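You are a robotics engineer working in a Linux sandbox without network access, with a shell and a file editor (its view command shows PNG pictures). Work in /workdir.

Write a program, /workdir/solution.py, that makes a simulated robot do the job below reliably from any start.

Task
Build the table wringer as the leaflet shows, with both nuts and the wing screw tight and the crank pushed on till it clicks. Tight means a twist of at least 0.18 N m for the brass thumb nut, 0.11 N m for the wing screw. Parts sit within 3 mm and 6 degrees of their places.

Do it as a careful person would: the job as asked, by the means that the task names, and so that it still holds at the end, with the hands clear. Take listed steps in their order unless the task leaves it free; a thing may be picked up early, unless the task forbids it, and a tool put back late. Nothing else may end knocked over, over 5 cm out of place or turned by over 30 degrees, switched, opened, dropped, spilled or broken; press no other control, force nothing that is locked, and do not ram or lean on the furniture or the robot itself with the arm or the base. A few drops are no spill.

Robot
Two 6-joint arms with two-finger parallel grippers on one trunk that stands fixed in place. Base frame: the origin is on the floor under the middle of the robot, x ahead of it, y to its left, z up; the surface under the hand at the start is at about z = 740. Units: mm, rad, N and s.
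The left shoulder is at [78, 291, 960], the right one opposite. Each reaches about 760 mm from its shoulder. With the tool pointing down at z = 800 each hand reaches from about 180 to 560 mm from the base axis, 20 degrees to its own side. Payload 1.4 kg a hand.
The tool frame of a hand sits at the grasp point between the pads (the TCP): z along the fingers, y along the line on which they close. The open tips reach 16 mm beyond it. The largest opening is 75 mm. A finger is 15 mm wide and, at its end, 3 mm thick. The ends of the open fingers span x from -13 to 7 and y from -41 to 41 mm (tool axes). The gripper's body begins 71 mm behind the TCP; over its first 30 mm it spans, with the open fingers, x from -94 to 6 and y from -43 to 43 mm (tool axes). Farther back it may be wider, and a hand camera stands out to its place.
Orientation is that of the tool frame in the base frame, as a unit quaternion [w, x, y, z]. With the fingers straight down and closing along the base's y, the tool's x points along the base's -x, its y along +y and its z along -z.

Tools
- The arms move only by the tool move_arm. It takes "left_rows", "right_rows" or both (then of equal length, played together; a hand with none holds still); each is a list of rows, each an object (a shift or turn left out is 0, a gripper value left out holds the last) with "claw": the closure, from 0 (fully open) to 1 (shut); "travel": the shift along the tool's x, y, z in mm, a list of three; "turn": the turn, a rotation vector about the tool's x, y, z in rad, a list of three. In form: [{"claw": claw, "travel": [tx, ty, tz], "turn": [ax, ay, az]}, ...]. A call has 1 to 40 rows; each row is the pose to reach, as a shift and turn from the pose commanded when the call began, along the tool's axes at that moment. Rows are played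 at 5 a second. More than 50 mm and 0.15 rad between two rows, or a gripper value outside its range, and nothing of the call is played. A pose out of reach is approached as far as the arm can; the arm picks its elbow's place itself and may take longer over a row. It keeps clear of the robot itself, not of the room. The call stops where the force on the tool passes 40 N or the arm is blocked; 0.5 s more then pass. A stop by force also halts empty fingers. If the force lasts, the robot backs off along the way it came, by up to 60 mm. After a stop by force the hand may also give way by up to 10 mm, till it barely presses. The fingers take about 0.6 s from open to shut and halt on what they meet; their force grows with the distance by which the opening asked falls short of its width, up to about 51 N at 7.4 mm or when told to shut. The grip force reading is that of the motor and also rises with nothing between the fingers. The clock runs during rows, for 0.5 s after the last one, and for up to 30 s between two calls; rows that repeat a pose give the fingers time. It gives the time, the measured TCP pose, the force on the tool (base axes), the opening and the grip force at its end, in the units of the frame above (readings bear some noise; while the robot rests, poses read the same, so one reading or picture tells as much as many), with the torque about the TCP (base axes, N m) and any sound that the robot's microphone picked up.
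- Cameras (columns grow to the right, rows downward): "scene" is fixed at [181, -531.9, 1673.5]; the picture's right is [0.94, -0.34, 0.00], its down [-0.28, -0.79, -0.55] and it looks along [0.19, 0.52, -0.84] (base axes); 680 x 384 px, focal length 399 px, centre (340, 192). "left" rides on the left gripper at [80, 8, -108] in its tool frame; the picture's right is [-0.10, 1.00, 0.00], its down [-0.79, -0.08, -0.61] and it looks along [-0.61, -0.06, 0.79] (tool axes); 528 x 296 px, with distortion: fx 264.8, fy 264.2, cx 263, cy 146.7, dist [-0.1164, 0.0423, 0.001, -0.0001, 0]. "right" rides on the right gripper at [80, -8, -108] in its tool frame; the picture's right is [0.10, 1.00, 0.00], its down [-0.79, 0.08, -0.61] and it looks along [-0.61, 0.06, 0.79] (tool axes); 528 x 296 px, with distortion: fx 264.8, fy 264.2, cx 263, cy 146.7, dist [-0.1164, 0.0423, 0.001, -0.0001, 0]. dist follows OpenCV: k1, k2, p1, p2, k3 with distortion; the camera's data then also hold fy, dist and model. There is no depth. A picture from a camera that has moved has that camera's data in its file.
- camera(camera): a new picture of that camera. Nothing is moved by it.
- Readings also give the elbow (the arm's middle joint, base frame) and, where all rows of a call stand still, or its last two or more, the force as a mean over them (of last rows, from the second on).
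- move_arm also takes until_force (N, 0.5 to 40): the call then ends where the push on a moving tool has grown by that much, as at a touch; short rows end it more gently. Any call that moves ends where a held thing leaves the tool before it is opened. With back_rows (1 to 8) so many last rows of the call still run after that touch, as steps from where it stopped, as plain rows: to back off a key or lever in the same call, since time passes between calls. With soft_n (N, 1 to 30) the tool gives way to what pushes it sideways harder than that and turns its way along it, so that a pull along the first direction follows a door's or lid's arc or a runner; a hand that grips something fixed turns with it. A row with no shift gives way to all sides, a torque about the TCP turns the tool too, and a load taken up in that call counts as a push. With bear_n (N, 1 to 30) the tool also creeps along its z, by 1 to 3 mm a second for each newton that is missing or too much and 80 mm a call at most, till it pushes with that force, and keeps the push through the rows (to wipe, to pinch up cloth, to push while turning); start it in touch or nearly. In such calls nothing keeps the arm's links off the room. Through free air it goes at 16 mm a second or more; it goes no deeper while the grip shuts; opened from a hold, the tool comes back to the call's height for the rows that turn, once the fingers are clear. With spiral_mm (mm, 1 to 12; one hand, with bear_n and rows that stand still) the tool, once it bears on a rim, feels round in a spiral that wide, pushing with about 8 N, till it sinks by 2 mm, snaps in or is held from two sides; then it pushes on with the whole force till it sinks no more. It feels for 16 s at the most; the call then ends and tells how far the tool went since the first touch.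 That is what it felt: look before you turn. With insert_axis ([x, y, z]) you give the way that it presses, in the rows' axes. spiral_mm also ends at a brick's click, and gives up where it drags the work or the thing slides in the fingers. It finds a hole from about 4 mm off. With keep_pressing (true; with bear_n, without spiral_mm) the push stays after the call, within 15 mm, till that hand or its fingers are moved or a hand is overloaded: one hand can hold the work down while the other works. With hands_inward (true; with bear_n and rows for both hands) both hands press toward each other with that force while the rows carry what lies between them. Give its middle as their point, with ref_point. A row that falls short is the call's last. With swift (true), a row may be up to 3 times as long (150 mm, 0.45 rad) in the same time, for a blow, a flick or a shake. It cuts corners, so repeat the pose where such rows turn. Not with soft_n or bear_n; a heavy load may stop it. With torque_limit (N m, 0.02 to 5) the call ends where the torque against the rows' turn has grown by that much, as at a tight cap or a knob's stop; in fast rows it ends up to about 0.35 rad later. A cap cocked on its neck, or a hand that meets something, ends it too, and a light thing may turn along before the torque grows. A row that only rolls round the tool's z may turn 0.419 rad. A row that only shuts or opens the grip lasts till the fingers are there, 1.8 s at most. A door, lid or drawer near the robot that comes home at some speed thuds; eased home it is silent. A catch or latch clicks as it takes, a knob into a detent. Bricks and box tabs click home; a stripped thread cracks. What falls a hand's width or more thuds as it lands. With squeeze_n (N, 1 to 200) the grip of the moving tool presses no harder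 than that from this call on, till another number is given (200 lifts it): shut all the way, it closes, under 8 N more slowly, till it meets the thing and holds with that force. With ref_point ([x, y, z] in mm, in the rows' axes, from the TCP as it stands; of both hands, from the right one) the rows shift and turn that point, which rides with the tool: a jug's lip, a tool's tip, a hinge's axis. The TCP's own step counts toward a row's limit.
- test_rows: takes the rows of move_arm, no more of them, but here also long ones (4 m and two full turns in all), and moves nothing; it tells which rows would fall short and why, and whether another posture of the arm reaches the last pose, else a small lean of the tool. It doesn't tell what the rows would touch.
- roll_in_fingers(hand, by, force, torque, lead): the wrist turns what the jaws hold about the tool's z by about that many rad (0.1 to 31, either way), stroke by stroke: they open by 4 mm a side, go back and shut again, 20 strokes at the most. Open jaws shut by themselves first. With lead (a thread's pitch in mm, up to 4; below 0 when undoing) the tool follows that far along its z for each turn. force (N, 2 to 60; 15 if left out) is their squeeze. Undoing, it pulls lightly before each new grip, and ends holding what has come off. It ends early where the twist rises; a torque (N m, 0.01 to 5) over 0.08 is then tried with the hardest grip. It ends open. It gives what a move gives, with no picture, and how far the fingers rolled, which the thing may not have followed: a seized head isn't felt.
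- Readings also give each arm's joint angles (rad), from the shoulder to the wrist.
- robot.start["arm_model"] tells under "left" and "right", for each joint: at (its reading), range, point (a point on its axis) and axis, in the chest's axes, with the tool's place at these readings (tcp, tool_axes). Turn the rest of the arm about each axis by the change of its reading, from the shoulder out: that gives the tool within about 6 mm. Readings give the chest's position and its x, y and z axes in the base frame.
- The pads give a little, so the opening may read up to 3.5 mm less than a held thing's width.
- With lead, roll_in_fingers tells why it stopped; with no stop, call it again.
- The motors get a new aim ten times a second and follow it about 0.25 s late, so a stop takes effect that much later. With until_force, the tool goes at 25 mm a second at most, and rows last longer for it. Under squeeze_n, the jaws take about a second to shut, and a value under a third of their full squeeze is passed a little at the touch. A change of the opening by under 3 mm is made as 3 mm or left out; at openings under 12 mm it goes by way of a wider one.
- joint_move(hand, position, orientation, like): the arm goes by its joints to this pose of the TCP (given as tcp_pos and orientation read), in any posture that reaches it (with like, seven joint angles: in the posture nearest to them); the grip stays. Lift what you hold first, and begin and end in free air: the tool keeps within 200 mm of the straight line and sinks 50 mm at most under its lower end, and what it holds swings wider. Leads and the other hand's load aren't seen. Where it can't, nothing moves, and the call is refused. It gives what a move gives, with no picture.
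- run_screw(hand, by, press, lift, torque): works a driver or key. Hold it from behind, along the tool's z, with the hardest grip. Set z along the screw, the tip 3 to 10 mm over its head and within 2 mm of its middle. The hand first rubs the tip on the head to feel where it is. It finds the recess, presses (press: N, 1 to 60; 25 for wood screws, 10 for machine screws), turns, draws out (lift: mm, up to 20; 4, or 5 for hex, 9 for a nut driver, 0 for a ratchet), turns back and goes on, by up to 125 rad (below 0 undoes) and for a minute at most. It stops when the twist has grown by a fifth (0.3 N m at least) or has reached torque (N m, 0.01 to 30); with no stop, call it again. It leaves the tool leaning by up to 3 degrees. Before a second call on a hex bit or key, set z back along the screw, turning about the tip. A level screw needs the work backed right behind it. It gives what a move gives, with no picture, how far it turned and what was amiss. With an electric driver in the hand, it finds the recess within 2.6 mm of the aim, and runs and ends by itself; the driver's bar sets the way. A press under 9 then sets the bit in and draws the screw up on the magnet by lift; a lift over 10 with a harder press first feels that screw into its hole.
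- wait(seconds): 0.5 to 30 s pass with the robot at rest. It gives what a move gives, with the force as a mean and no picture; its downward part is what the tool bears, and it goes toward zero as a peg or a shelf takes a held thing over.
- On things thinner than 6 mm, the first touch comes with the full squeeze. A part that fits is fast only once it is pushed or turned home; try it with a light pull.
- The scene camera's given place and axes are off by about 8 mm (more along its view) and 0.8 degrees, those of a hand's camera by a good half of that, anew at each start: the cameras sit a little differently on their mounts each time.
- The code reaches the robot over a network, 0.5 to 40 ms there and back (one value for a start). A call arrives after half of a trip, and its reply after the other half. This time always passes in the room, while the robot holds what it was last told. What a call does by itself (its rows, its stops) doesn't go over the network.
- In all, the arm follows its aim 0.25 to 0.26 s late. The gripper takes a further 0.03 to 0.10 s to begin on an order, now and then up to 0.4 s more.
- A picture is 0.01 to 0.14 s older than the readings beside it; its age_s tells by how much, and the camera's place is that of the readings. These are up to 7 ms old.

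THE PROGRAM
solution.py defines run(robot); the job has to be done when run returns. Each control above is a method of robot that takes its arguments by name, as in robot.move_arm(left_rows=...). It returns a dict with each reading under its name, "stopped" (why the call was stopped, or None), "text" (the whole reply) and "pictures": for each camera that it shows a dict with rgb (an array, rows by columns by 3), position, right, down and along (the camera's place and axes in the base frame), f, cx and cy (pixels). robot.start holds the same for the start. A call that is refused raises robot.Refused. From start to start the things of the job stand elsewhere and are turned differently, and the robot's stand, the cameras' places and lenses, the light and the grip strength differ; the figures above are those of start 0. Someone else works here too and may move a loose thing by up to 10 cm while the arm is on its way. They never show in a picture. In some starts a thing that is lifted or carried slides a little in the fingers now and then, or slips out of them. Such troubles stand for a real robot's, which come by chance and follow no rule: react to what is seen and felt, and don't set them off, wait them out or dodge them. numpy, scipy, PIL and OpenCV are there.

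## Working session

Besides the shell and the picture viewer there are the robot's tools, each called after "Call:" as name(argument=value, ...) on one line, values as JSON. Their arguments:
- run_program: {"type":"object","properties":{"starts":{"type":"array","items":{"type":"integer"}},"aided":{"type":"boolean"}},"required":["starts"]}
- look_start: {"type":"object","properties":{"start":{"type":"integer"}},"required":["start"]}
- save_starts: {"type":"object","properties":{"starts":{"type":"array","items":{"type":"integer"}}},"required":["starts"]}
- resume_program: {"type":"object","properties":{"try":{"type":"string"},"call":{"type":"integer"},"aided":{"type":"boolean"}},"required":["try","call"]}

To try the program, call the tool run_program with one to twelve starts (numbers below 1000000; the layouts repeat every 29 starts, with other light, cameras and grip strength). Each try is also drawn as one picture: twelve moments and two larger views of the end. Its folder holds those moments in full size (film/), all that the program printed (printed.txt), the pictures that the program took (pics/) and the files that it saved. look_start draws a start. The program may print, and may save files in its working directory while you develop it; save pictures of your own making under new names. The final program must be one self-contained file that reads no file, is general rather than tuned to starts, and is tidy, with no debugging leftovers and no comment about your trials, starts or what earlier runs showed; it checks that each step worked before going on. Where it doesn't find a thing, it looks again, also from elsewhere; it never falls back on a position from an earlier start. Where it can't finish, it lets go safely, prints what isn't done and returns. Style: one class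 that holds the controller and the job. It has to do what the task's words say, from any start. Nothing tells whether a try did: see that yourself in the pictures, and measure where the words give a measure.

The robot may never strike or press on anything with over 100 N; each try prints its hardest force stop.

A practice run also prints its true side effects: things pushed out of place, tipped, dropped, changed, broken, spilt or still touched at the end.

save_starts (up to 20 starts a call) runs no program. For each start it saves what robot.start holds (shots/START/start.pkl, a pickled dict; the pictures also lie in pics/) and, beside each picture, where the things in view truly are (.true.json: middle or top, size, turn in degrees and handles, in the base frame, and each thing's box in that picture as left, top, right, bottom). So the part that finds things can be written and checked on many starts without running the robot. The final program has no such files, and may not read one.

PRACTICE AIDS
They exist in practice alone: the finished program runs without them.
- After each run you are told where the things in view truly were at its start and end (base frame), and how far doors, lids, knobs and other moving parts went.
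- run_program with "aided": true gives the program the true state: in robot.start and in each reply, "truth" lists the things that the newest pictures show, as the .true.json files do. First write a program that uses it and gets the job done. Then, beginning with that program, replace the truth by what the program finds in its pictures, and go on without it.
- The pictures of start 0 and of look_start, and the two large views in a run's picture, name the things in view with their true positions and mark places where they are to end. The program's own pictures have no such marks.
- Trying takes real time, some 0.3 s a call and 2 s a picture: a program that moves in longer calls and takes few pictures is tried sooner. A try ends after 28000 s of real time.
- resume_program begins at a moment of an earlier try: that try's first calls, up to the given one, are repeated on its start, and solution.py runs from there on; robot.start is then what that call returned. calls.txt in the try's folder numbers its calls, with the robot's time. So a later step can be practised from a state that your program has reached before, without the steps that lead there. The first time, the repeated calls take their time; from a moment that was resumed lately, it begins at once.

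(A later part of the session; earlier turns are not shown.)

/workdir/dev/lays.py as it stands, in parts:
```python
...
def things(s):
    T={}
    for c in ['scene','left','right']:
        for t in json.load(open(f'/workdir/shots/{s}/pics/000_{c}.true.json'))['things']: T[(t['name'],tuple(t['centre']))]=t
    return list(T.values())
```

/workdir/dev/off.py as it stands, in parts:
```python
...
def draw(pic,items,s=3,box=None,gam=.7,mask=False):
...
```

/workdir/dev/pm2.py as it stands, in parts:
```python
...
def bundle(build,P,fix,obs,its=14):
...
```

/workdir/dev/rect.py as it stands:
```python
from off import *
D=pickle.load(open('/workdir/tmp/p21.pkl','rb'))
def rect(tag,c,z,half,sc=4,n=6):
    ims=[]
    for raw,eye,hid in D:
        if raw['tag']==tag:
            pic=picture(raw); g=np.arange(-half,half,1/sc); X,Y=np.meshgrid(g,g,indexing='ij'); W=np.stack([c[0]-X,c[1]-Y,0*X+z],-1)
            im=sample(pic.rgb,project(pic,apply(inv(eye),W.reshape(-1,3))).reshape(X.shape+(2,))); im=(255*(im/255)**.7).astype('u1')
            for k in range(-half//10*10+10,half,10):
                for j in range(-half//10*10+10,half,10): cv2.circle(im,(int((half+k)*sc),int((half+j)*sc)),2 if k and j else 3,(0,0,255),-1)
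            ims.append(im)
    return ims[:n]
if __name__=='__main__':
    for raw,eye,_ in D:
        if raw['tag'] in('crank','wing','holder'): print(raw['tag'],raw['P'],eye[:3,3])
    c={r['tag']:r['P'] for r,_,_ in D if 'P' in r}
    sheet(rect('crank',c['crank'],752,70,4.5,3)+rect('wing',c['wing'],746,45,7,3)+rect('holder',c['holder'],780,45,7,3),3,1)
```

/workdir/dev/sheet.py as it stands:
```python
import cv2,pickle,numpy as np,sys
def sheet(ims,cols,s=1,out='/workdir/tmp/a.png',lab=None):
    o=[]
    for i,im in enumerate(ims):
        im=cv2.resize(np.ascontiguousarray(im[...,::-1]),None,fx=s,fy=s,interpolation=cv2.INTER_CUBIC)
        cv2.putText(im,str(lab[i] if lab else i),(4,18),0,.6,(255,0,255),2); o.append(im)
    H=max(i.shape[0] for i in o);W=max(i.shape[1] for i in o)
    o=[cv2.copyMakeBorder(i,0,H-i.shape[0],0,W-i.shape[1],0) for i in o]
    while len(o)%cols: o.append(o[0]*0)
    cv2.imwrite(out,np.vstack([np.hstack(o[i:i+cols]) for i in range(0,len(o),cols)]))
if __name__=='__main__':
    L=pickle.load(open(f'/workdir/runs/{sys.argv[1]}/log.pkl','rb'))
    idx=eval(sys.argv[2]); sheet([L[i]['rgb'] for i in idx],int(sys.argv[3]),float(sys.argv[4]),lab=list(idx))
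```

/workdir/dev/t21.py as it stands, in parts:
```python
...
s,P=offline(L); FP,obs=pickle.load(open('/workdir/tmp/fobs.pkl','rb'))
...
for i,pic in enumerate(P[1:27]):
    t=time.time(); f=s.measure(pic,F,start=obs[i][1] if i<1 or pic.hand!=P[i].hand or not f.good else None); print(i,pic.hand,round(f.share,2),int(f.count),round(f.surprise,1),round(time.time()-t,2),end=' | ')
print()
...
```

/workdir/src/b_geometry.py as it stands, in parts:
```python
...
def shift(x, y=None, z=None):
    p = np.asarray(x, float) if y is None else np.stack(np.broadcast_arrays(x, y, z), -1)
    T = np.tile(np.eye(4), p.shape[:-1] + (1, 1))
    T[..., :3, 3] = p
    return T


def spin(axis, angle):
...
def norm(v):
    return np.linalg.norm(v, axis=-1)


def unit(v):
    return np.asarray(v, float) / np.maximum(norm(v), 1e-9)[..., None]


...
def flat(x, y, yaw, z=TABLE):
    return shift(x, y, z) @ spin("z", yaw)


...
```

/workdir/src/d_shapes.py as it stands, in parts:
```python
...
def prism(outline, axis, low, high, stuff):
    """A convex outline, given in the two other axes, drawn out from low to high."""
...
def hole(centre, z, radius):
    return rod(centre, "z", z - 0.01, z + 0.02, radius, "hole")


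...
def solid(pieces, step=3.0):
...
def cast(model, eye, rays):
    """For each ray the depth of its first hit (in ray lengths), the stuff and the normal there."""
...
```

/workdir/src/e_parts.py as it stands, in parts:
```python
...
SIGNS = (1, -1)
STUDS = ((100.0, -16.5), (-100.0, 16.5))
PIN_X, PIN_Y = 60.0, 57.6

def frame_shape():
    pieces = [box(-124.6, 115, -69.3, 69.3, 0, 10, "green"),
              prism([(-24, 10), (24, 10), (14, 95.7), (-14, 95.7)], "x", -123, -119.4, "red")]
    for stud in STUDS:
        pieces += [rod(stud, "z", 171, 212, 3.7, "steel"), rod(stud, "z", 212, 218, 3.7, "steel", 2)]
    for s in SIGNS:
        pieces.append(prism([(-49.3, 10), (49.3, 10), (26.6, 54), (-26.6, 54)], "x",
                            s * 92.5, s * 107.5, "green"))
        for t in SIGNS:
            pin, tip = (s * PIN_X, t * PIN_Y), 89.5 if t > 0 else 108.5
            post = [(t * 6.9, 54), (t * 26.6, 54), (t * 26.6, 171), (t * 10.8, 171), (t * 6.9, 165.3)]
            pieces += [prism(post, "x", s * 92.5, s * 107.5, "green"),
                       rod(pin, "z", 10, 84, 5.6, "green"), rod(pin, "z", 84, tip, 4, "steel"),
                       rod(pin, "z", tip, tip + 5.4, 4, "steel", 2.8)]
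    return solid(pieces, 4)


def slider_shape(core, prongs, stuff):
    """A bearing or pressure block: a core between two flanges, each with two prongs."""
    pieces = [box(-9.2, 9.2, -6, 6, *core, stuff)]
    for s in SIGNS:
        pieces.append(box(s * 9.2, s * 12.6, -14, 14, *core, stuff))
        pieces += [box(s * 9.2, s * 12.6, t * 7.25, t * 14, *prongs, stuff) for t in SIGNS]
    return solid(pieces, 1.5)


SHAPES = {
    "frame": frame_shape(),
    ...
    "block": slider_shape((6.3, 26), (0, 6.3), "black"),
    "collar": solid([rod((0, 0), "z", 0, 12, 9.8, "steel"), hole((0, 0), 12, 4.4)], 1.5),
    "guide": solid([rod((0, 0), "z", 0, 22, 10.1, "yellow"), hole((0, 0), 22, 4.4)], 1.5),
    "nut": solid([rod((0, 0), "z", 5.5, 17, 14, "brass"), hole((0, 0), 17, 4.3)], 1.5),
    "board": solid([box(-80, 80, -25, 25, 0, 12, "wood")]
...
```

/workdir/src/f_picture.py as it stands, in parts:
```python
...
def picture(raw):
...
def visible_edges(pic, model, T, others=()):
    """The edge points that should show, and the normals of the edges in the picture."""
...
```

View /workdir/tmp/a.png

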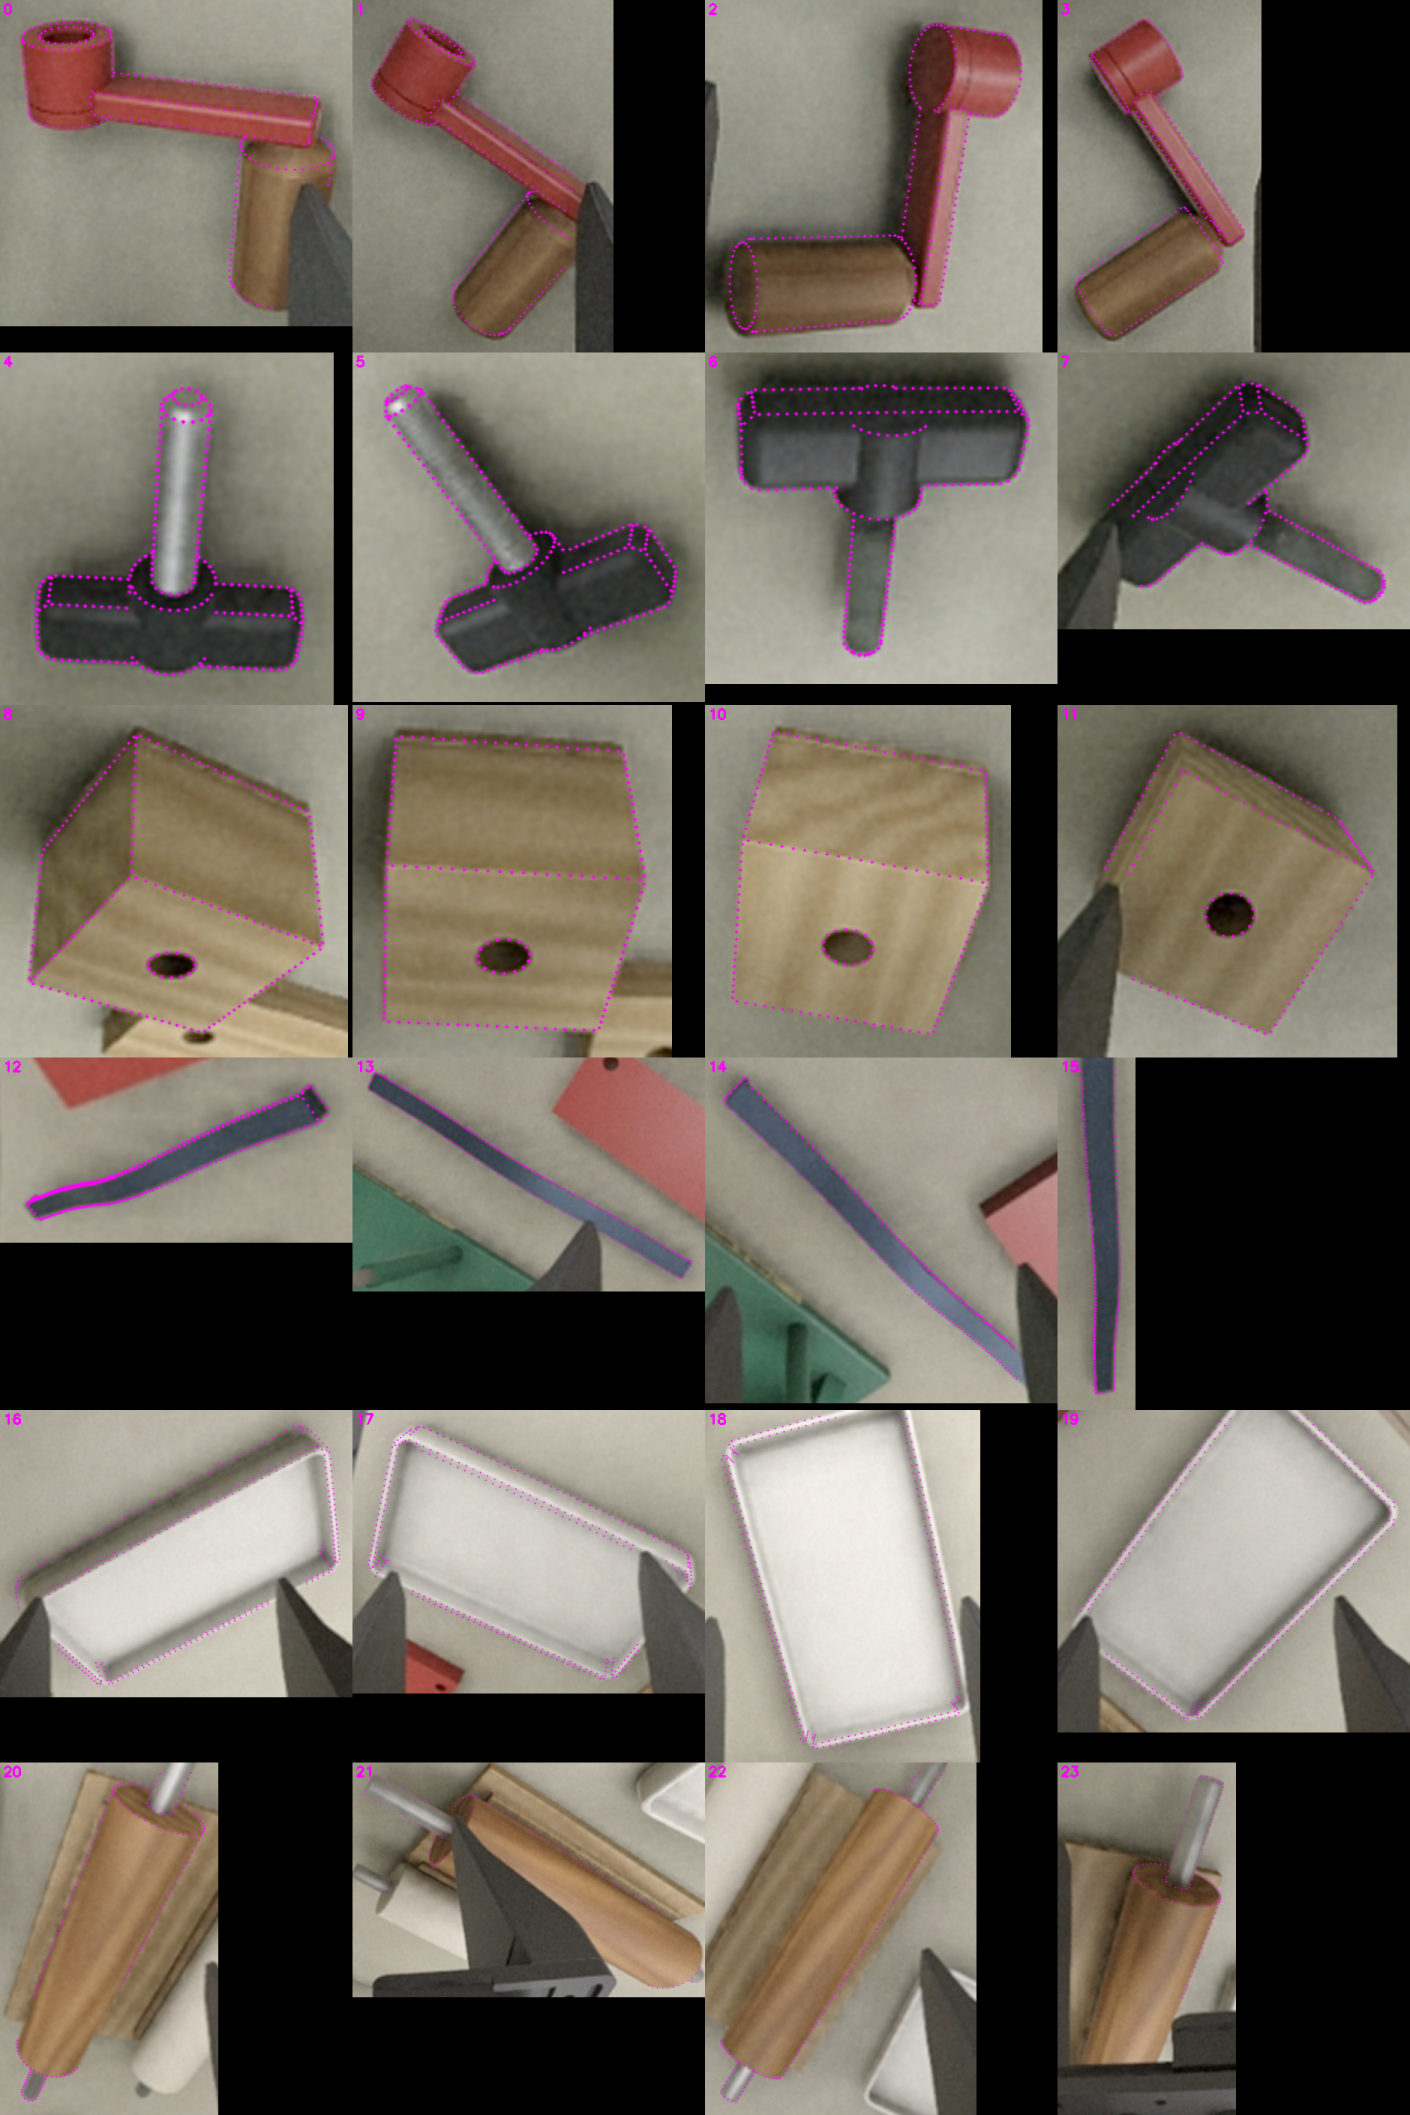

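```bash
cd /workdir; python3 - <<'E'
p='src/e_parts.py'; s=open(p).read()
a=s.index('def frame_shape'); b=s.index('def slider_shape')
s=s[:a]+'''def frame_shape():
    pieces = [box(-124.6, 115, -69.3, 69.3, 1, 12, "green"),
              prism([(-24, 12), (24, 12), (14, 97.7), (-14, 97.7)], "x", -123, -119.4, "red")]
    for stud in STUDS:
        pieces += [rod(stud, "z", 173, 213.5, 3.7, "steel"),
                   rod(stud, "z", 213.5, 217.5, 3.7, "steel", 2.2)]
    for s in SIGNS:
        pieces.append(prism([(-49.3, 12), (49.3, 12), (26.6, 56), (-26.6, 56)], "x",
                            s * 92.5, s * 107.5, "green"))
        for t in SIGNS:
            pin, tip = (s * PIN_X, t * PIN_Y), 91.5 if t > 0 else 110.5
            post = [(t * 6.9, 56), (t * 26.6, 56), (t * 26.6, 173), (t * 10.8, 173), (t * 6.9, 167.3)]
            pieces += [prism(post, "x", s * 92.5, s * 107.5, "green"),
                       rod(pin, "z", 12, 86, 5.6, "green"), rod(pin, "z", 86, tip, 4, "steel"),
                       rod(pin, "z", tip, tip + 5.4, 4, "steel", 2.8)]
    return solid(pieces, 4)


'''+s[b:]
s=s.replace('12, 9.8, "steel"), hole((0, 0), 12, 4.4)','12, 9.6, "steel"), hole((0, 0), 12, 4.35)').replace('5.5, 17, 14, "brass"), hole((0, 0), 17, 4.3)','5.2, 17, 13.4, "brass"), hole((0, 0), 17, 4.2)')
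open(p,'w').write(s)
E
cd dev; sed -i 's/start=obs\[i\]\[1\] if/start=obs[i][1]@shift(0,0,-2) if/' t21.py; python3 t21.py | tail -11; python3 pm2.py crank,wing,holder,spring,pan,wood,top,collar,nut | grep -v '^q'; python3 - <<'E'
from rect import *
sheet(rect('roller',(464,450),752,125,2.5,4)+[(255*(r['rgb']/255)**.7).astype('u1') for r,_,_ in D if r['tag']=='rollend'],4,.8)
E
```

```text
[ 0.18 -0.34  0.51 -3.04 -1.2   2.96 -0.01  0.01  0.01  0.01 -0.01  0.    0.03  0.03  0.26  1.   -9.18  4.55 -1.15  0.09 -0.51 -0.67  0.02 -0.01 -0.04 -0.05]
[-0.04  0.06 -0.43  2.44  0.36 -0.6   0.08  0.03  0.02  0.    0.03  0.04  0.05  0.04  0.27  0.95  8.77 -0.12 -5.13 -0.02 -0.62 -0.89 -0.36  1.49  0.1   0.  ]
bearing 0.94 73 1.2 | bearing 0.91 122 1.2 | bearing 0.89 113 1.2 | bearing 0.73 138 1.1 | bearing 0.74 139 2.4 | bearing 0.85 113 1.3 | [446.64 224.85]
block 0.82 71 0.8 | block 0.81 133 2.6 | block 0.55 134 1.5 | block 0.97 134 2.8 | block 0.78 134 2.4 | block 0.88 104 1.3 | [ 318.4  -141.16]
collar 1.0 54 0.3 | collar 0.94 58 0.7 | collar 0.94 59 1.4 | collar 0.9 65 1.1 | collar 0.91 62 4.2 | collar 0.98 61 0.2 | [ 421.04 -321.04]
guide 1.0 57 2.3 | guide 0.97 61 0.2 | guide 0.97 76 1.9 | guide 0.99 59 0.9 | guide 1.0 71 3.5 | guide 0.97 67 1.2 | [ 506.36 -298.29]
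nut 1.0 66 1.1 | nut 0.95 70 0.7 | nut 0.94 79 0.4 | nut 0.87 82 0.2 | nut 0.9 74 0.2 | nut 0.94 79 0.5 | [ 525.73 -154.23]
board 0.99 178 1.3 | board 0.97 188 0.3 | board 0.87 185 2.9 | board 0.97 214 3.8 | [ 547.59 -409.49]
beam 1.0 218 2.1 | beam 0.99 226 1.6 | beam 0.99 233 6.6 | beam 1.0 239 3.2 | [233.72 244.44]
[ 0.06 -0.14  0.27 -3.03 -1.14  3.03  0.07 -0.02 -0.01 -0.01  0.04  0.04 -0.    0.06  0.19  0.9  -9.25  4.57 -1.    0.15 -0.48 -0.31  0.2  -0.87 -0.06 -0.11]
[-0.11 -0.21 -0.26  2.48  0.39 -0.68  0.11 -0.02 -0.06 -0.05  0.03  0.03  0.02  0.06  0.18  0.74  9.19  1.   -5.17 -0.27 -0.49 -1.16 -0.42  0.6   0.07 -0.04]
crank
h=21.35(0.2) r=11.71(0.1) hr=6.91(0.3) a0=12.11(0.1) a1=18.36(0.2) ay=65.67(0.4) az=7.62(0.1) cy=59.96(0.4) c0=4.28(0.4) c1=25.65(0.2) c2=66.16(0.6) c3=68.19(0.4) cr=11.96(0.1) ce=11.20(0.3) X=197.17(0.5) Y=-251.91(0.5) A=-74.45(0.2) Z=10.54(1.1) B=-0.38(0.3) 
wing
w=24.37(0.1) w0=44.04(0.2) w1=59.09(0.3) c=2.17(0.2) t=3.71(0.1) h0=39.91(0.3) h1=57.24(0.3) r=7.75(0.1) s=3.84(0.1) s0=2.29(0.4) X=327.63(0.5) Y=-385.15(0.5) A=-7.59(0.2) Z=7.59(0.8) B=89.90(0.3) C=4.73(0.4) 
holder
x=21.64(0.1) z=37.28(0.2) h=4.83(0.1) X=354.47(0.5) Y=-274.83(0.5) A=-0.06(0.2) 
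spring
z0=19.83(0.5) z1=18.48(0.5) z2=12.93(0.4) z3=7.67(0.4) x=117.78(0.3) z4=7.85(0.4) y=6.05(0.0) X=295.08(0.3) Y=130.17(0.4) A=-90.37(0.1) 
pan
x=88.72(0.2) y=49.88(0.1) z=20.22(0.4) t=2.78(0.1) i=-0.10(0.3) X=269.45(0.6) Y=475.62(0.6) A=-177.16(0.1) 
wood
b=85.48(0.3) r=22.05(0.1) p=136.95(0.4) m=115.21(0.6) s=5.92(0.1) X=423.54(0.4) Y=454.21(0.4) A=-93.78(0.1) Z=28.73(0.6) 
top
b=85.53(0.3) r=21.76(0.1) p=116.08(0.4) m=115.33(0.5) s=5.91(0.1) X=505.34(0.5) Y=447.71(0.4) A=-93.77(0.1) Z=29.67(0.6) 
collar
z=12.14(0.2) r=9.49(0.1) h=4.31(0.1) X=421.05(0.5) Y=-320.57(0.5) 
nut
z0=5.32(0.8) z=17.45(0.8) r=13.32(0.1) h=4.15(0.1) X=526.59(0.5) Y=-153.26(0.5) 
```

View /workdir/tmp/a.png

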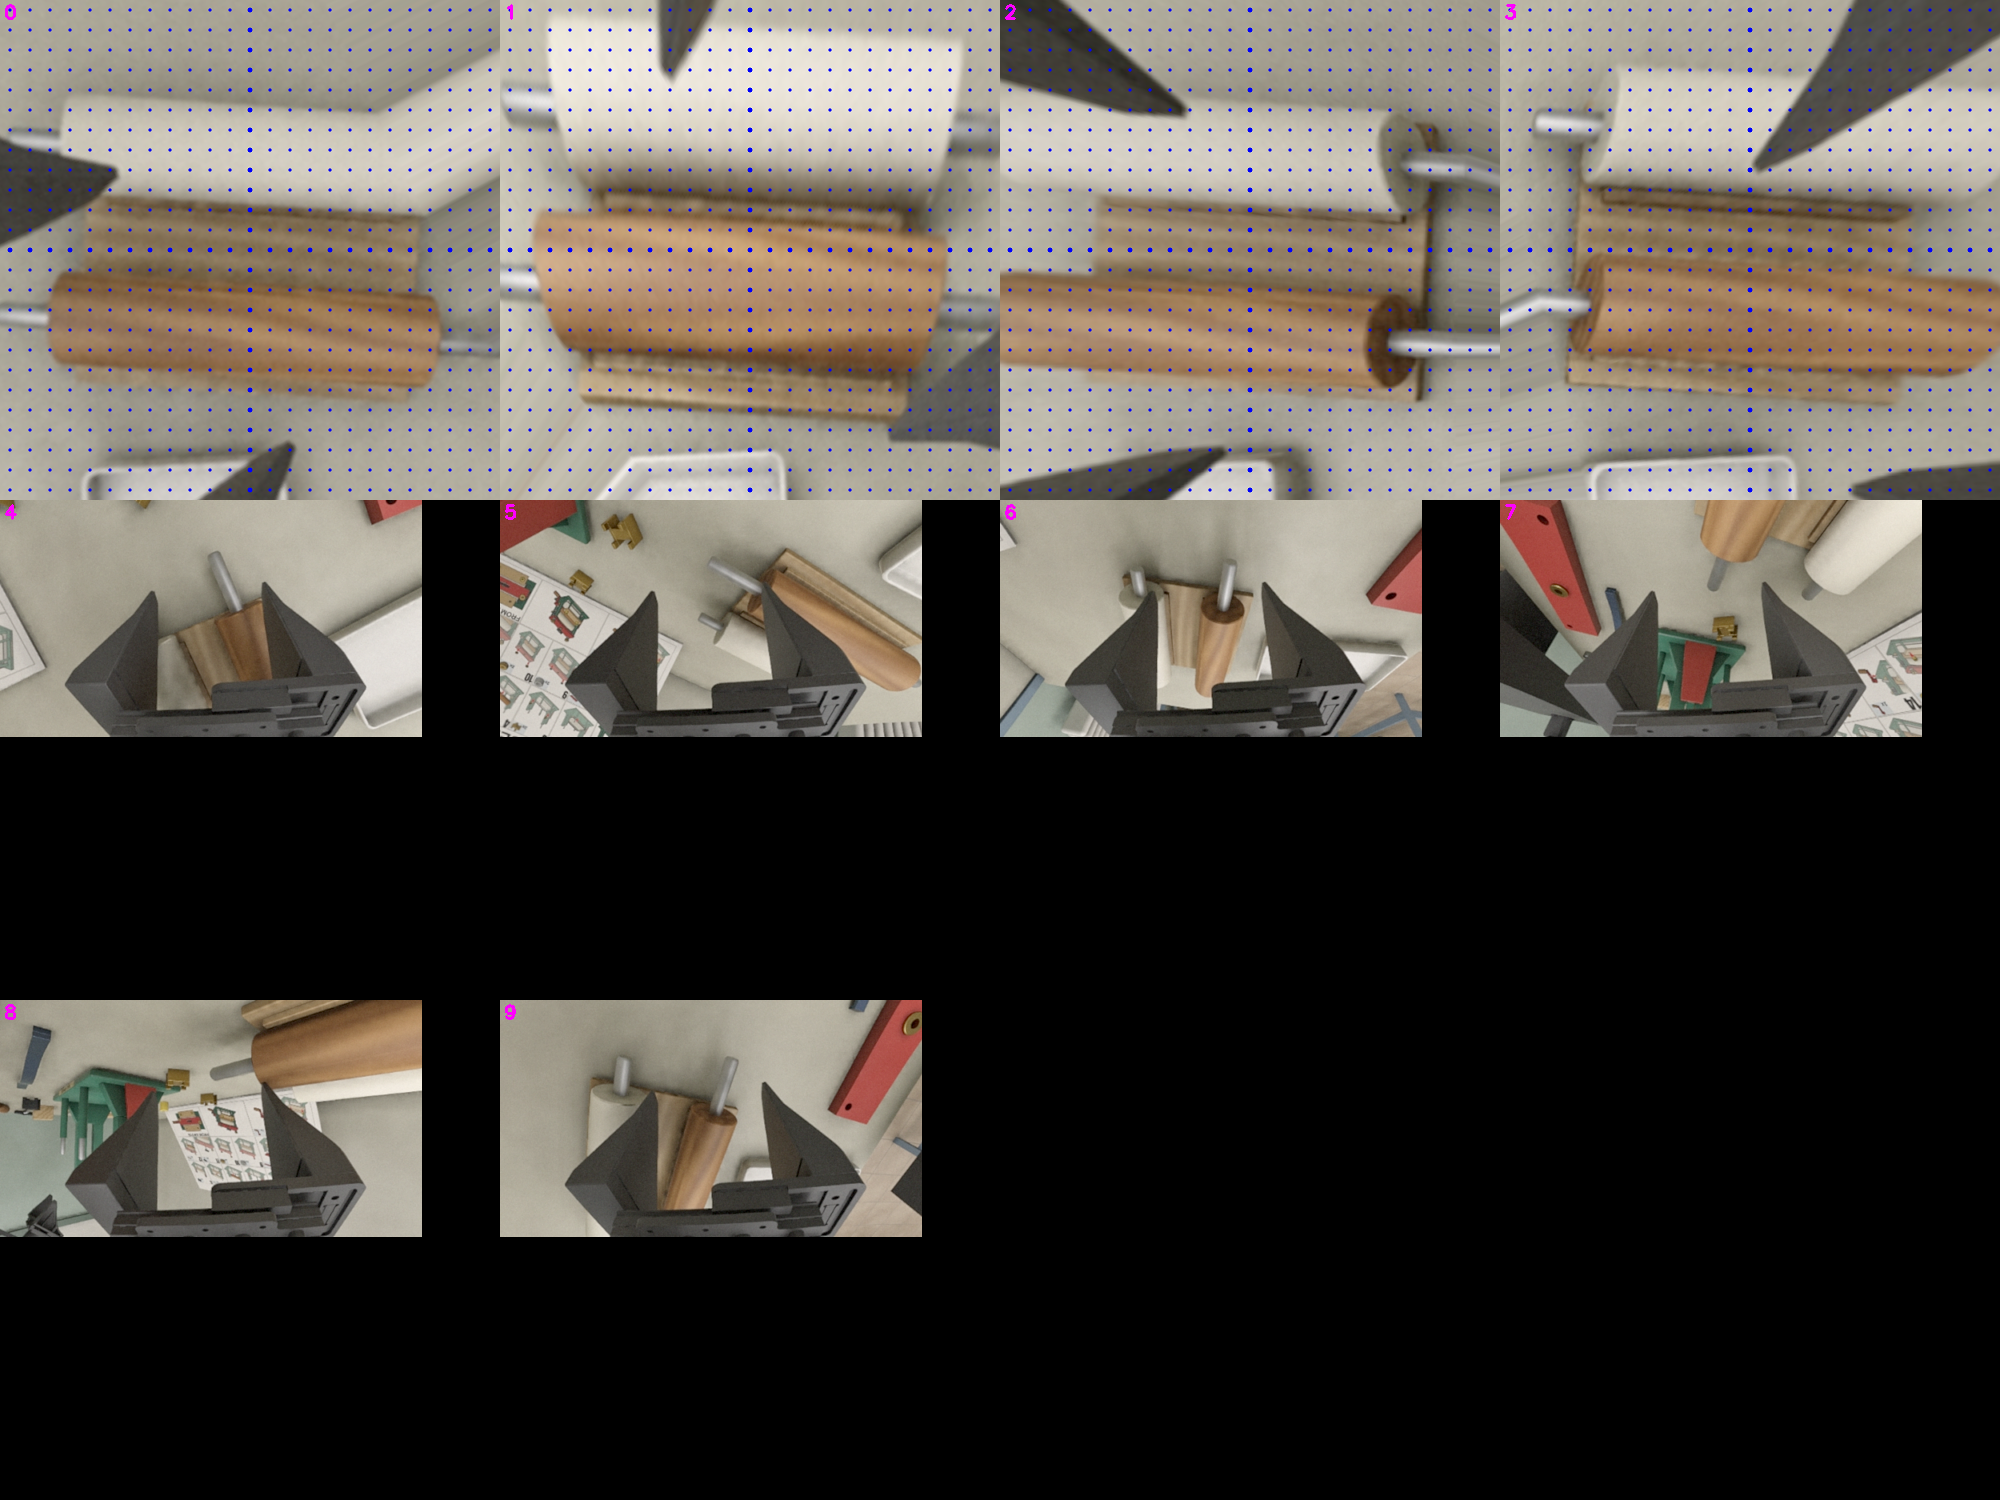

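```bash
cd /workdir/dev; cat >> t21.py <<'E'
def hit(pic,uv,n,d):
    e=s.eye(pic); r=e[:3,:3]@ray(pic,np.array(uv,float)); return e[:3,3]+r*(d-e[:3,3]@n)/(r@n)
if len(sys.argv)>1:
    a=hit(P[3],(347,89),np.array([0,0,1.]),743); b=hit(P[20],(169,19.5),np.array([0,0,1.]),743); u=unit(b-a); print(a,b,norm(b-a))
    print(hit(P[3],(470,168),u,u@a),hit(P[20],(73,111),u,u@b))
    from pm2 import bundle,ns
    def leaf(g):
        c,sn=np.cos(g.L*DEG),np.sin(g.L*DEG); return solid([prism([(0,g.z),(g.H*c,g.z+g.H*sn),(g.H*c+1,g.z+g.H*sn-1),(1,g.z-1)],'y',-g.w,g.w,'paper')],6),flat(g.X,g.Y,g.A*DEG)
    t=hit(P[3],(470,168),u,u@a)-a; Q=dict(z=3,H=norm(t),L=np.degrees(np.arcsin(t[2]/norm(t))),w=norm(b-a)/2,X=(a+b)[0]/2,Y=(a+b)[1]/2,A=np.degrees(np.arctan2(-u[0],u[1])))
    obs=[[p,s.eye(p),None] for p in P[1:] if p]; M,W=leaf(ns(Q)); obs=[o for o in obs if len(visible_edges(o[0],M,inv(o[1])@W).points)>50]
    bundle(leaf,Q,[],obs,20); M,W=leaf(ns(Q))
    sheet([draw(o[0],[(M,inv(o[1])@W)],2) for o in obs[::max(1,len(obs)//6)][:6]],3,.6)
E
python3 t21.py 1 | tail -5
```

```text
[637.89 -91.98 743.  ] [654.6  366.23 743.  ] 458.5172878314806
[ 791.64  -97.59 1002.19] [ 810.14  360.56 1008.88]
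z=5.41(0.3) H=299.83(0.4) L=59.98(0.1) w=224.29(0.4) X=639.71(0.4) Y=138.08(0.5) A=-1.78(0.1) 
q [0.79 0.98 1.   0.82 0.69 0.79 1.   0.73 0.53 0.99 0.77 1.   0.69 0.8  0.51 0.75 0.71 0.7  0.49 0.53 0.63 0.73 0.52 0.64 0.56 0.43 0.55 0.4  0.84 0.66 0.82 0.81 0.76 0.58 0.55 1.   0.93 0.85 0.88
 1.   1.   0.59 0.92 0.72 0.56 1.   0.44 1.   0.9  0.96 1.   1.   0.99 1.   0.96]
```

View /workdir/tmp/a.png

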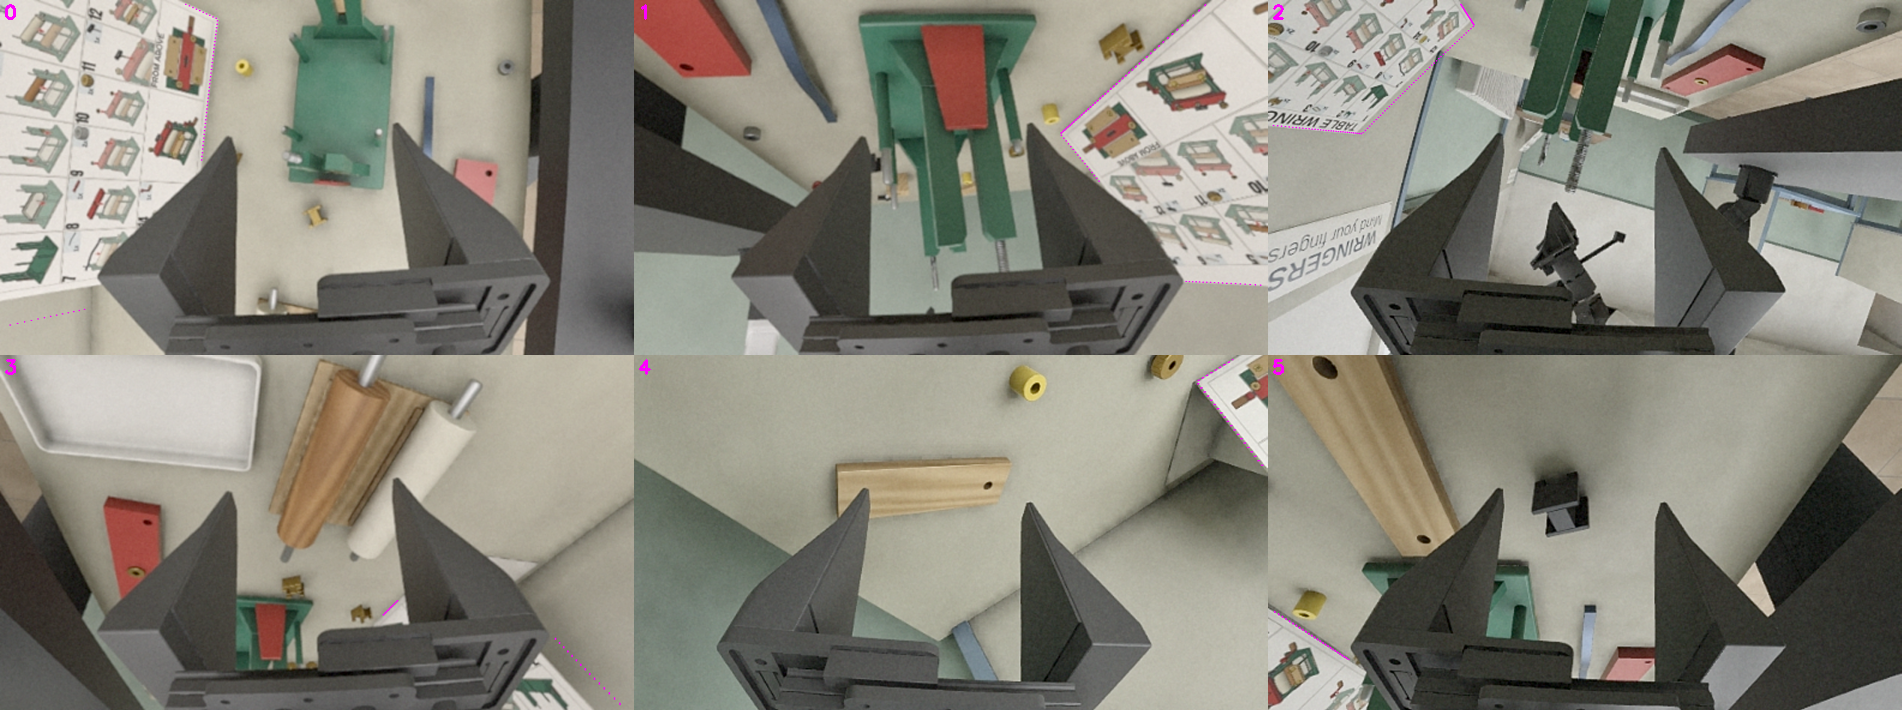

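```bash
cd /workdir; python3 - <<'E'
p='src/e_parts.py'; s=open(p).read()
a=s.index('SHAPES = {')
s=s[:a]+'''def pan_shape():
    floor = [(s * x, t * y) for s, t, order in ((1, 1, 1), (-1, 1, -1), (-1, -1, 1), (1, -1, -1))
             for x, y in ((88.8, 45), (84, 49.9))[::order]]
    pieces = [prism(floor, "z", 0, 2, "white")]
    for s in SIGNS:
        pieces += [box(-84, 84, s * 47.2, s * 49.9, 0, 20, "white"),
                   box(s * 86.1, s * 88.8, -45, 45, 0, 20, "white")]
    return solid(pieces, 4)


def roller_shape(long_end, stuff):
    return solid([rod((0, 0), "x", -85.4, 85.4, 22, stuff), rod((0, 0), "x", -115.6, -85.4, 6, "steel"),
                  rod((0, 0), "x", 85.4, long_end, 6, "steel")])


def spring_shape():
    bow = ((0, 20.6), (20, 19.2), (45, 13.6), (80, 8.3), (117.8, 8.3))
    pieces = [box(s * 115.3, s * 117.8, -6, 6, 0, 5.8, "blue") for s in SIGNS]
    pieces += [prism([(s * a, b), (s * c, d), (s * c, d - 2.5), (s * a, b - 2.5)], "y", -6, 6, "blue")
               for s in SIGNS for (a, b), (c, d) in zip(bow, bow[1:])]
    return solid(pieces)


def screw_shape():
    wing = [(s * x, z) for s in SIGNS
            for x, z in ((22.3, 44), (24.5, 46.2), (24.5, 57), (22.3, 59.2))[::s]]
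    return solid([prism(wing, "y", -3.8, 3.8, "black"), rod((0, 0), "z", 40, 57.5, 7.8, "black"),
                  rod((0, 0), "z", 2, 40, 3.85, "steel"), rod((0, 0), "z", 0, 2, 2.3, "steel", 3.85)],
                 1.5)


def crank_shape():
    return solid([rod((0, 0), "x", 0, 21.4, 11.7, "red"), rod((0, 0), "x", -0.02, 0.01, 6.9, "hole"),
                  box(12.1, 18.4, 9, 65.7, -7.6, 7.6, "red"),
                  rod((60, 0), "x", 18.4, 25.3, 5, "beech", 12), rod((60, 0), "x", 25.3, 65.5, 12, "beech"),
                  rod((60, 0), "x", 65.5, 68.2, 12, "beech", 10.5)], 2)


SHAPES = {
    "frame": frame_shape(),
    "pan": pan_shape(),
    "bearing": slider_shape((0, 16), (16, 22), "brass"),
    "wooden roller": roller_shape(137, "beech"),
    "top roller": roller_shape(115.6, "white"),
    "block": slider_shape((6.3, 26), (0, 6.3), "black"),
    "spring": spring_shape(),
    "beam": solid([box(-114, 114, -27, 27, 0, 16, "red"), rod((0, 0), "z", 16, 20.1, 10.4, "brass"),
                   hole((0, 0), 20.1, 4.45)] + [hole(stud, 16, 4.45) for stud in STUDS]),
    "collar": solid([rod((0, 0), "z", 0, 12, 9.5, "steel"), hole((0, 0), 12, 4.3)], 1.5),
    "nut": solid([rod((0, 0), "z", 5.2, 17, 13.35, "brass"), hole((0, 0), 17, 4.15)], 1.5),
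    "screw": screw_shape(),
    "board": solid([box(-80, 80, -25, 25, 0, 12, "wood")]
                   + [hole((s * PIN_X, 0), 12, 4.7) for s in SIGNS]),
    "guide": solid([rod((0, 0), "z", 0, 22, 10.1, "yellow"), hole((0, 0), 22, 4.4)], 1.5),
    "crank": crank_shape(),
    "holder": solid([box(-21.7, 21.7, -21.7, 21.7, 0, 37.5, "wood"), hole((0, 0), 37.5, 4.85)], 2),
    "cradle": solid([box(-82, 82, -72, 72, 0, 8, "wood")]
                    + [box(-75, 75, s * y - 3, s * y + 3, 8, 15, "wood")
                       for s in SIGNS for y in (21, 61)], 4),
    "leaflet": solid([prism([(0, 5), (150, 265), (152, 264), (2, 4)], "y", -224, 224, "paper")], 8),
}
# How a thing lies on the table, where it does not stand on its origin.
LYING = {"wooden roller": shift(0, 0, 30), "top roller": shift(0, 0, 30), "crank": shift(0, 0, 11.9),
         "screw": shift(0, 40, 7.8) @ spin("x", 90 * DEG)}
# Into how many like sectors a turn about the vertical divides; 0 for round things.
FOLDS = {"frame": 1, "wooden roller": 1, "screw": 1, "crank": 1, "leaflet": 1, "holder": 4,
         "collar": 0, "nut": 0, "guide": 0}


'''
open(p,'w').write(s)
E
cd dev; cat > col.py <<'E'
from off import *
def feats(rgb):
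    l=np.log(cv2.GaussianBlur(rgb,(0,0),.7)+8); return np.stack([l[...,0]-l[...,1],l[...,2]-l[...,1],l.mean(2)],-1)
def label(pic,items):
    v,u=np.mgrid[:296,:528]; R=ray(pic,np.stack([u,v],-1).reshape(-1,2)); D=np.full(len(R),np.inf); S=np.full(len(R),'',dtype='U20')
    for k,M,T in items:
        A=inv(T); d,st,_=cast(M,A[:3,3],R@A[:3,:3].T); b=d<D; D[b]=d[b]; S[b]=np.char.add(st[b],':'+k)
    return S.reshape(296,528)
if __name__=='__main__':
  D=pickle.load(open('/workdir/tmp/p21.pkl','rb'))
  W=[('frame',flat(419,52,-91*DEG))]+[(k,flat(x,y,a*DEG)@LYING.get(k,np.eye(4))) for k,x,y,a in(('bearing',446.6,224.9,-62),('block',318,-141,-71),('collar',421,-321,0),('guide',506.4,-298.3,0),('nut',526,-154,0),('board',547.6,-409.5,-127),('beam',233.7,244.4,-95),('crank',197.2,-251.9,-74.5),('screw',322.3,-424.8,-7.6),('holder',354.5,-274.8,0),('spring',295,130,-90.4),('pan',269.4,477,-177.2),('wooden roller',423,454,-93.8),('top roller',505,448,-93.8),('cradle',464,451,-93.8),('leaflet',640,138,-1.8))]
  C={}
  for raw,eye,hid in D[::2]:
    pic=picture(raw); f=feats(pic.rgb); S=label(pic,[(k,SHAPES[k],inv(eye)@T) for k,T in W]); t=np.median(f[(S=='')&~hid],0)
    for k in np.unique(S):
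        m=cv2.erode(((S==k)&~hid).astype('u1'),np.ones((3,3)))>0
        if m.sum()>8: x=f[m]-t; C.setdefault(k,[]).append(x[np.random.choice(len(x),min(len(x),150))])
  for k in sorted(C):
    x=np.concatenate(C[k]).astype('f4'); _,lb,c=cv2.kmeans(x*np.float32([1,1,.35]),3,None,(3,30,.001),3,cv2.KMEANS_PP_CENTERS); c/=[1,1,.35]
    print(k.ljust(22),*[f'{c[i]} {np.mean(lb==i):.2f}' for i in np.argsort(c[:,2])])
E
python3 col.py
```

```text
                       [ 0.02 -0.02 -1.32] 0.06 [ 0.   -0.03 -0.32] 0.24 [0.   0.01 0.08] 0.70
beech:crank            [ 0.31 -0.33 -1.15] 0.28 [ 0.3  -0.27 -0.58] 0.41 [ 0.21 -0.12 -0.21] 0.31
beech:wooden roller    [ 0.37 -0.4  -0.96] 0.35 [ 0.3  -0.31 -0.39] 0.37 [ 0.22 -0.18 -0.02] 0.27
black:block            [-0.    0.03 -2.09] 0.18 [-0.   -0.   -1.51] 0.51 [-0.03  0.1  -0.51] 0.31
black:screw            [-0.06  0.02 -1.67] 0.35 [-0.05  0.11 -1.11] 0.41 [-0.04  0.11 -0.65] 0.23
blue:spring            [-0.18  0.24 -0.98] 0.30 [-0.18  0.3  -0.43] 0.34 [-0.09  0.22  0.09] 0.35
brass:beam             [ 0.56 -0.31 -0.83] 0.09 [ 0.21 -0.52 -0.6 ] 0.42 [ 0.12 -0.31  0.3 ] 0.49
brass:bearing          [ 0.24 -0.72 -0.88] 0.44 [ 0.17 -0.51 -0.42] 0.40 [ 0.11 -0.25 -0.26] 0.16
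brass:nut              [ 0.23 -0.73 -0.85] 0.46 [ 0.18 -0.52 -0.54] 0.18 [ 0.13 -0.34 -0.07] 0.36
green:frame            [-0.38 -0.18 -1.4 ] 0.34 [-0.54 -0.12 -0.74] 0.42 [-0.26 -0.04 -0.39] 0.24
hole:beam              [ 1.02 -0.02 -2.08] 0.35 [ 0.2  -0.37 -1.24] 0.40 [ 0.59  0.01 -1.14] 0.25
hole:board             [ 0.25 -0.22 -2.1 ] 0.26 [ 0.25 -0.31 -1.3 ] 0.58 [ 0.16 -0.19 -0.36] 0.15
hole:collar            [-0.02 -0.03 -1.92] 0.58 [-0.   -0.04 -1.43] 0.30 [-0.02  0.11 -0.42] 0.12
hole:guide             [ 0.11 -0.14 -2.68] 0.22 [ 0.24 -0.85 -1.74] 0.63 [ 0.12 -0.61 -0.52] 0.14
hole:holder            [ 0.11  0.06 -2.47] 0.19 [ 0.28 -0.35 -1.78] 0.63 [ 0.15 -0.19 -0.51] 0.17
hole:nut               [ 0.19 -0.07 -2.47] 0.57 [ 0.28 -0.42 -2.07] 0.29 [ 0.18 -0.45 -0.93] 0.15
paper:leaflet          [ 0.71  0.03 -0.55] 0.02 [ 0.01 -0.04 -0.13] 0.31 [-0.    0.08  0.35] 0.67
red:beam               [ 0.75 -0.08 -1.26] 0.18 [ 0.83  0.02 -0.51] 0.35 [0.4  0.07 0.03] 0.48
red:crank              [ 0.83 -0.05 -1.17] 0.50 [ 0.65  0.07 -0.3 ] 0.31 [ 0.23  0.05 -0.03] 0.19
red:frame              [ 0.36 -0.05 -1.7 ] 0.20 [-0.23 -0.12 -1.16] 0.13 [ 0.85 -0.06 -0.85] 0.68
steel:collar           [-0.   -0.07 -0.81] 0.34 [-0.02  0.03 -0.29] 0.25 [-0.02  0.11  0.19] 0.41
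steel:frame            [-0.26 -0.08 -0.79] 0.17 [-0.05  0.   -0.36] 0.64 [-0.03  0.09  0.06] 0.19
steel:screw            [-0.04  0.01 -0.92] 0.26 [-0.05  0.04 -0.59] 0.58 [-0.03  0.09 -0.21] 0.16
steel:top roller       [ 0.   -0.02 -0.61] 0.17 [-0.02  0.04 -0.24] 0.35 [-0.02  0.09  0.14] 0.49
steel:wooden roller    [-0.    0.01 -0.53] 0.30 [-0.01  0.05 -0.19] 0.41 [-0.02  0.1   0.16] 0.29
white:pan              [ 0.01 -0.04 -0.39] 0.22 [0.   0.04 0.07] 0.40 [-0.01  0.08  0.44] 0.38
white:top roller       [ 0.03 -0.1  -0.55] 0.16 [ 0.02 -0.04 -0.19] 0.23 [0.   0.03 0.32] 0.61
wood:board             [ 0.19 -0.32 -0.86] 0.19 [ 0.17 -0.26 -0.32] 0.33 [ 0.13 -0.19 -0.07] 0.48
wood:cradle            [ 0.19 -0.28 -0.97] 0.19 [ 0.16 -0.2  -0.41] 0.52 [ 0.12 -0.12  0.2 ] 0.29
wood:holder            [ 0.17 -0.36 -0.81] 0.50 [ 0.14 -0.23 -0.25] 0.22 [ 0.11 -0.11  0.11] 0.27
yellow:guide           [ 0.14 -0.85 -0.87] 0.41 [ 0.11 -0.69 -0.34] 0.27 [ 0.08 -0.42 -0.06] 0.32
```

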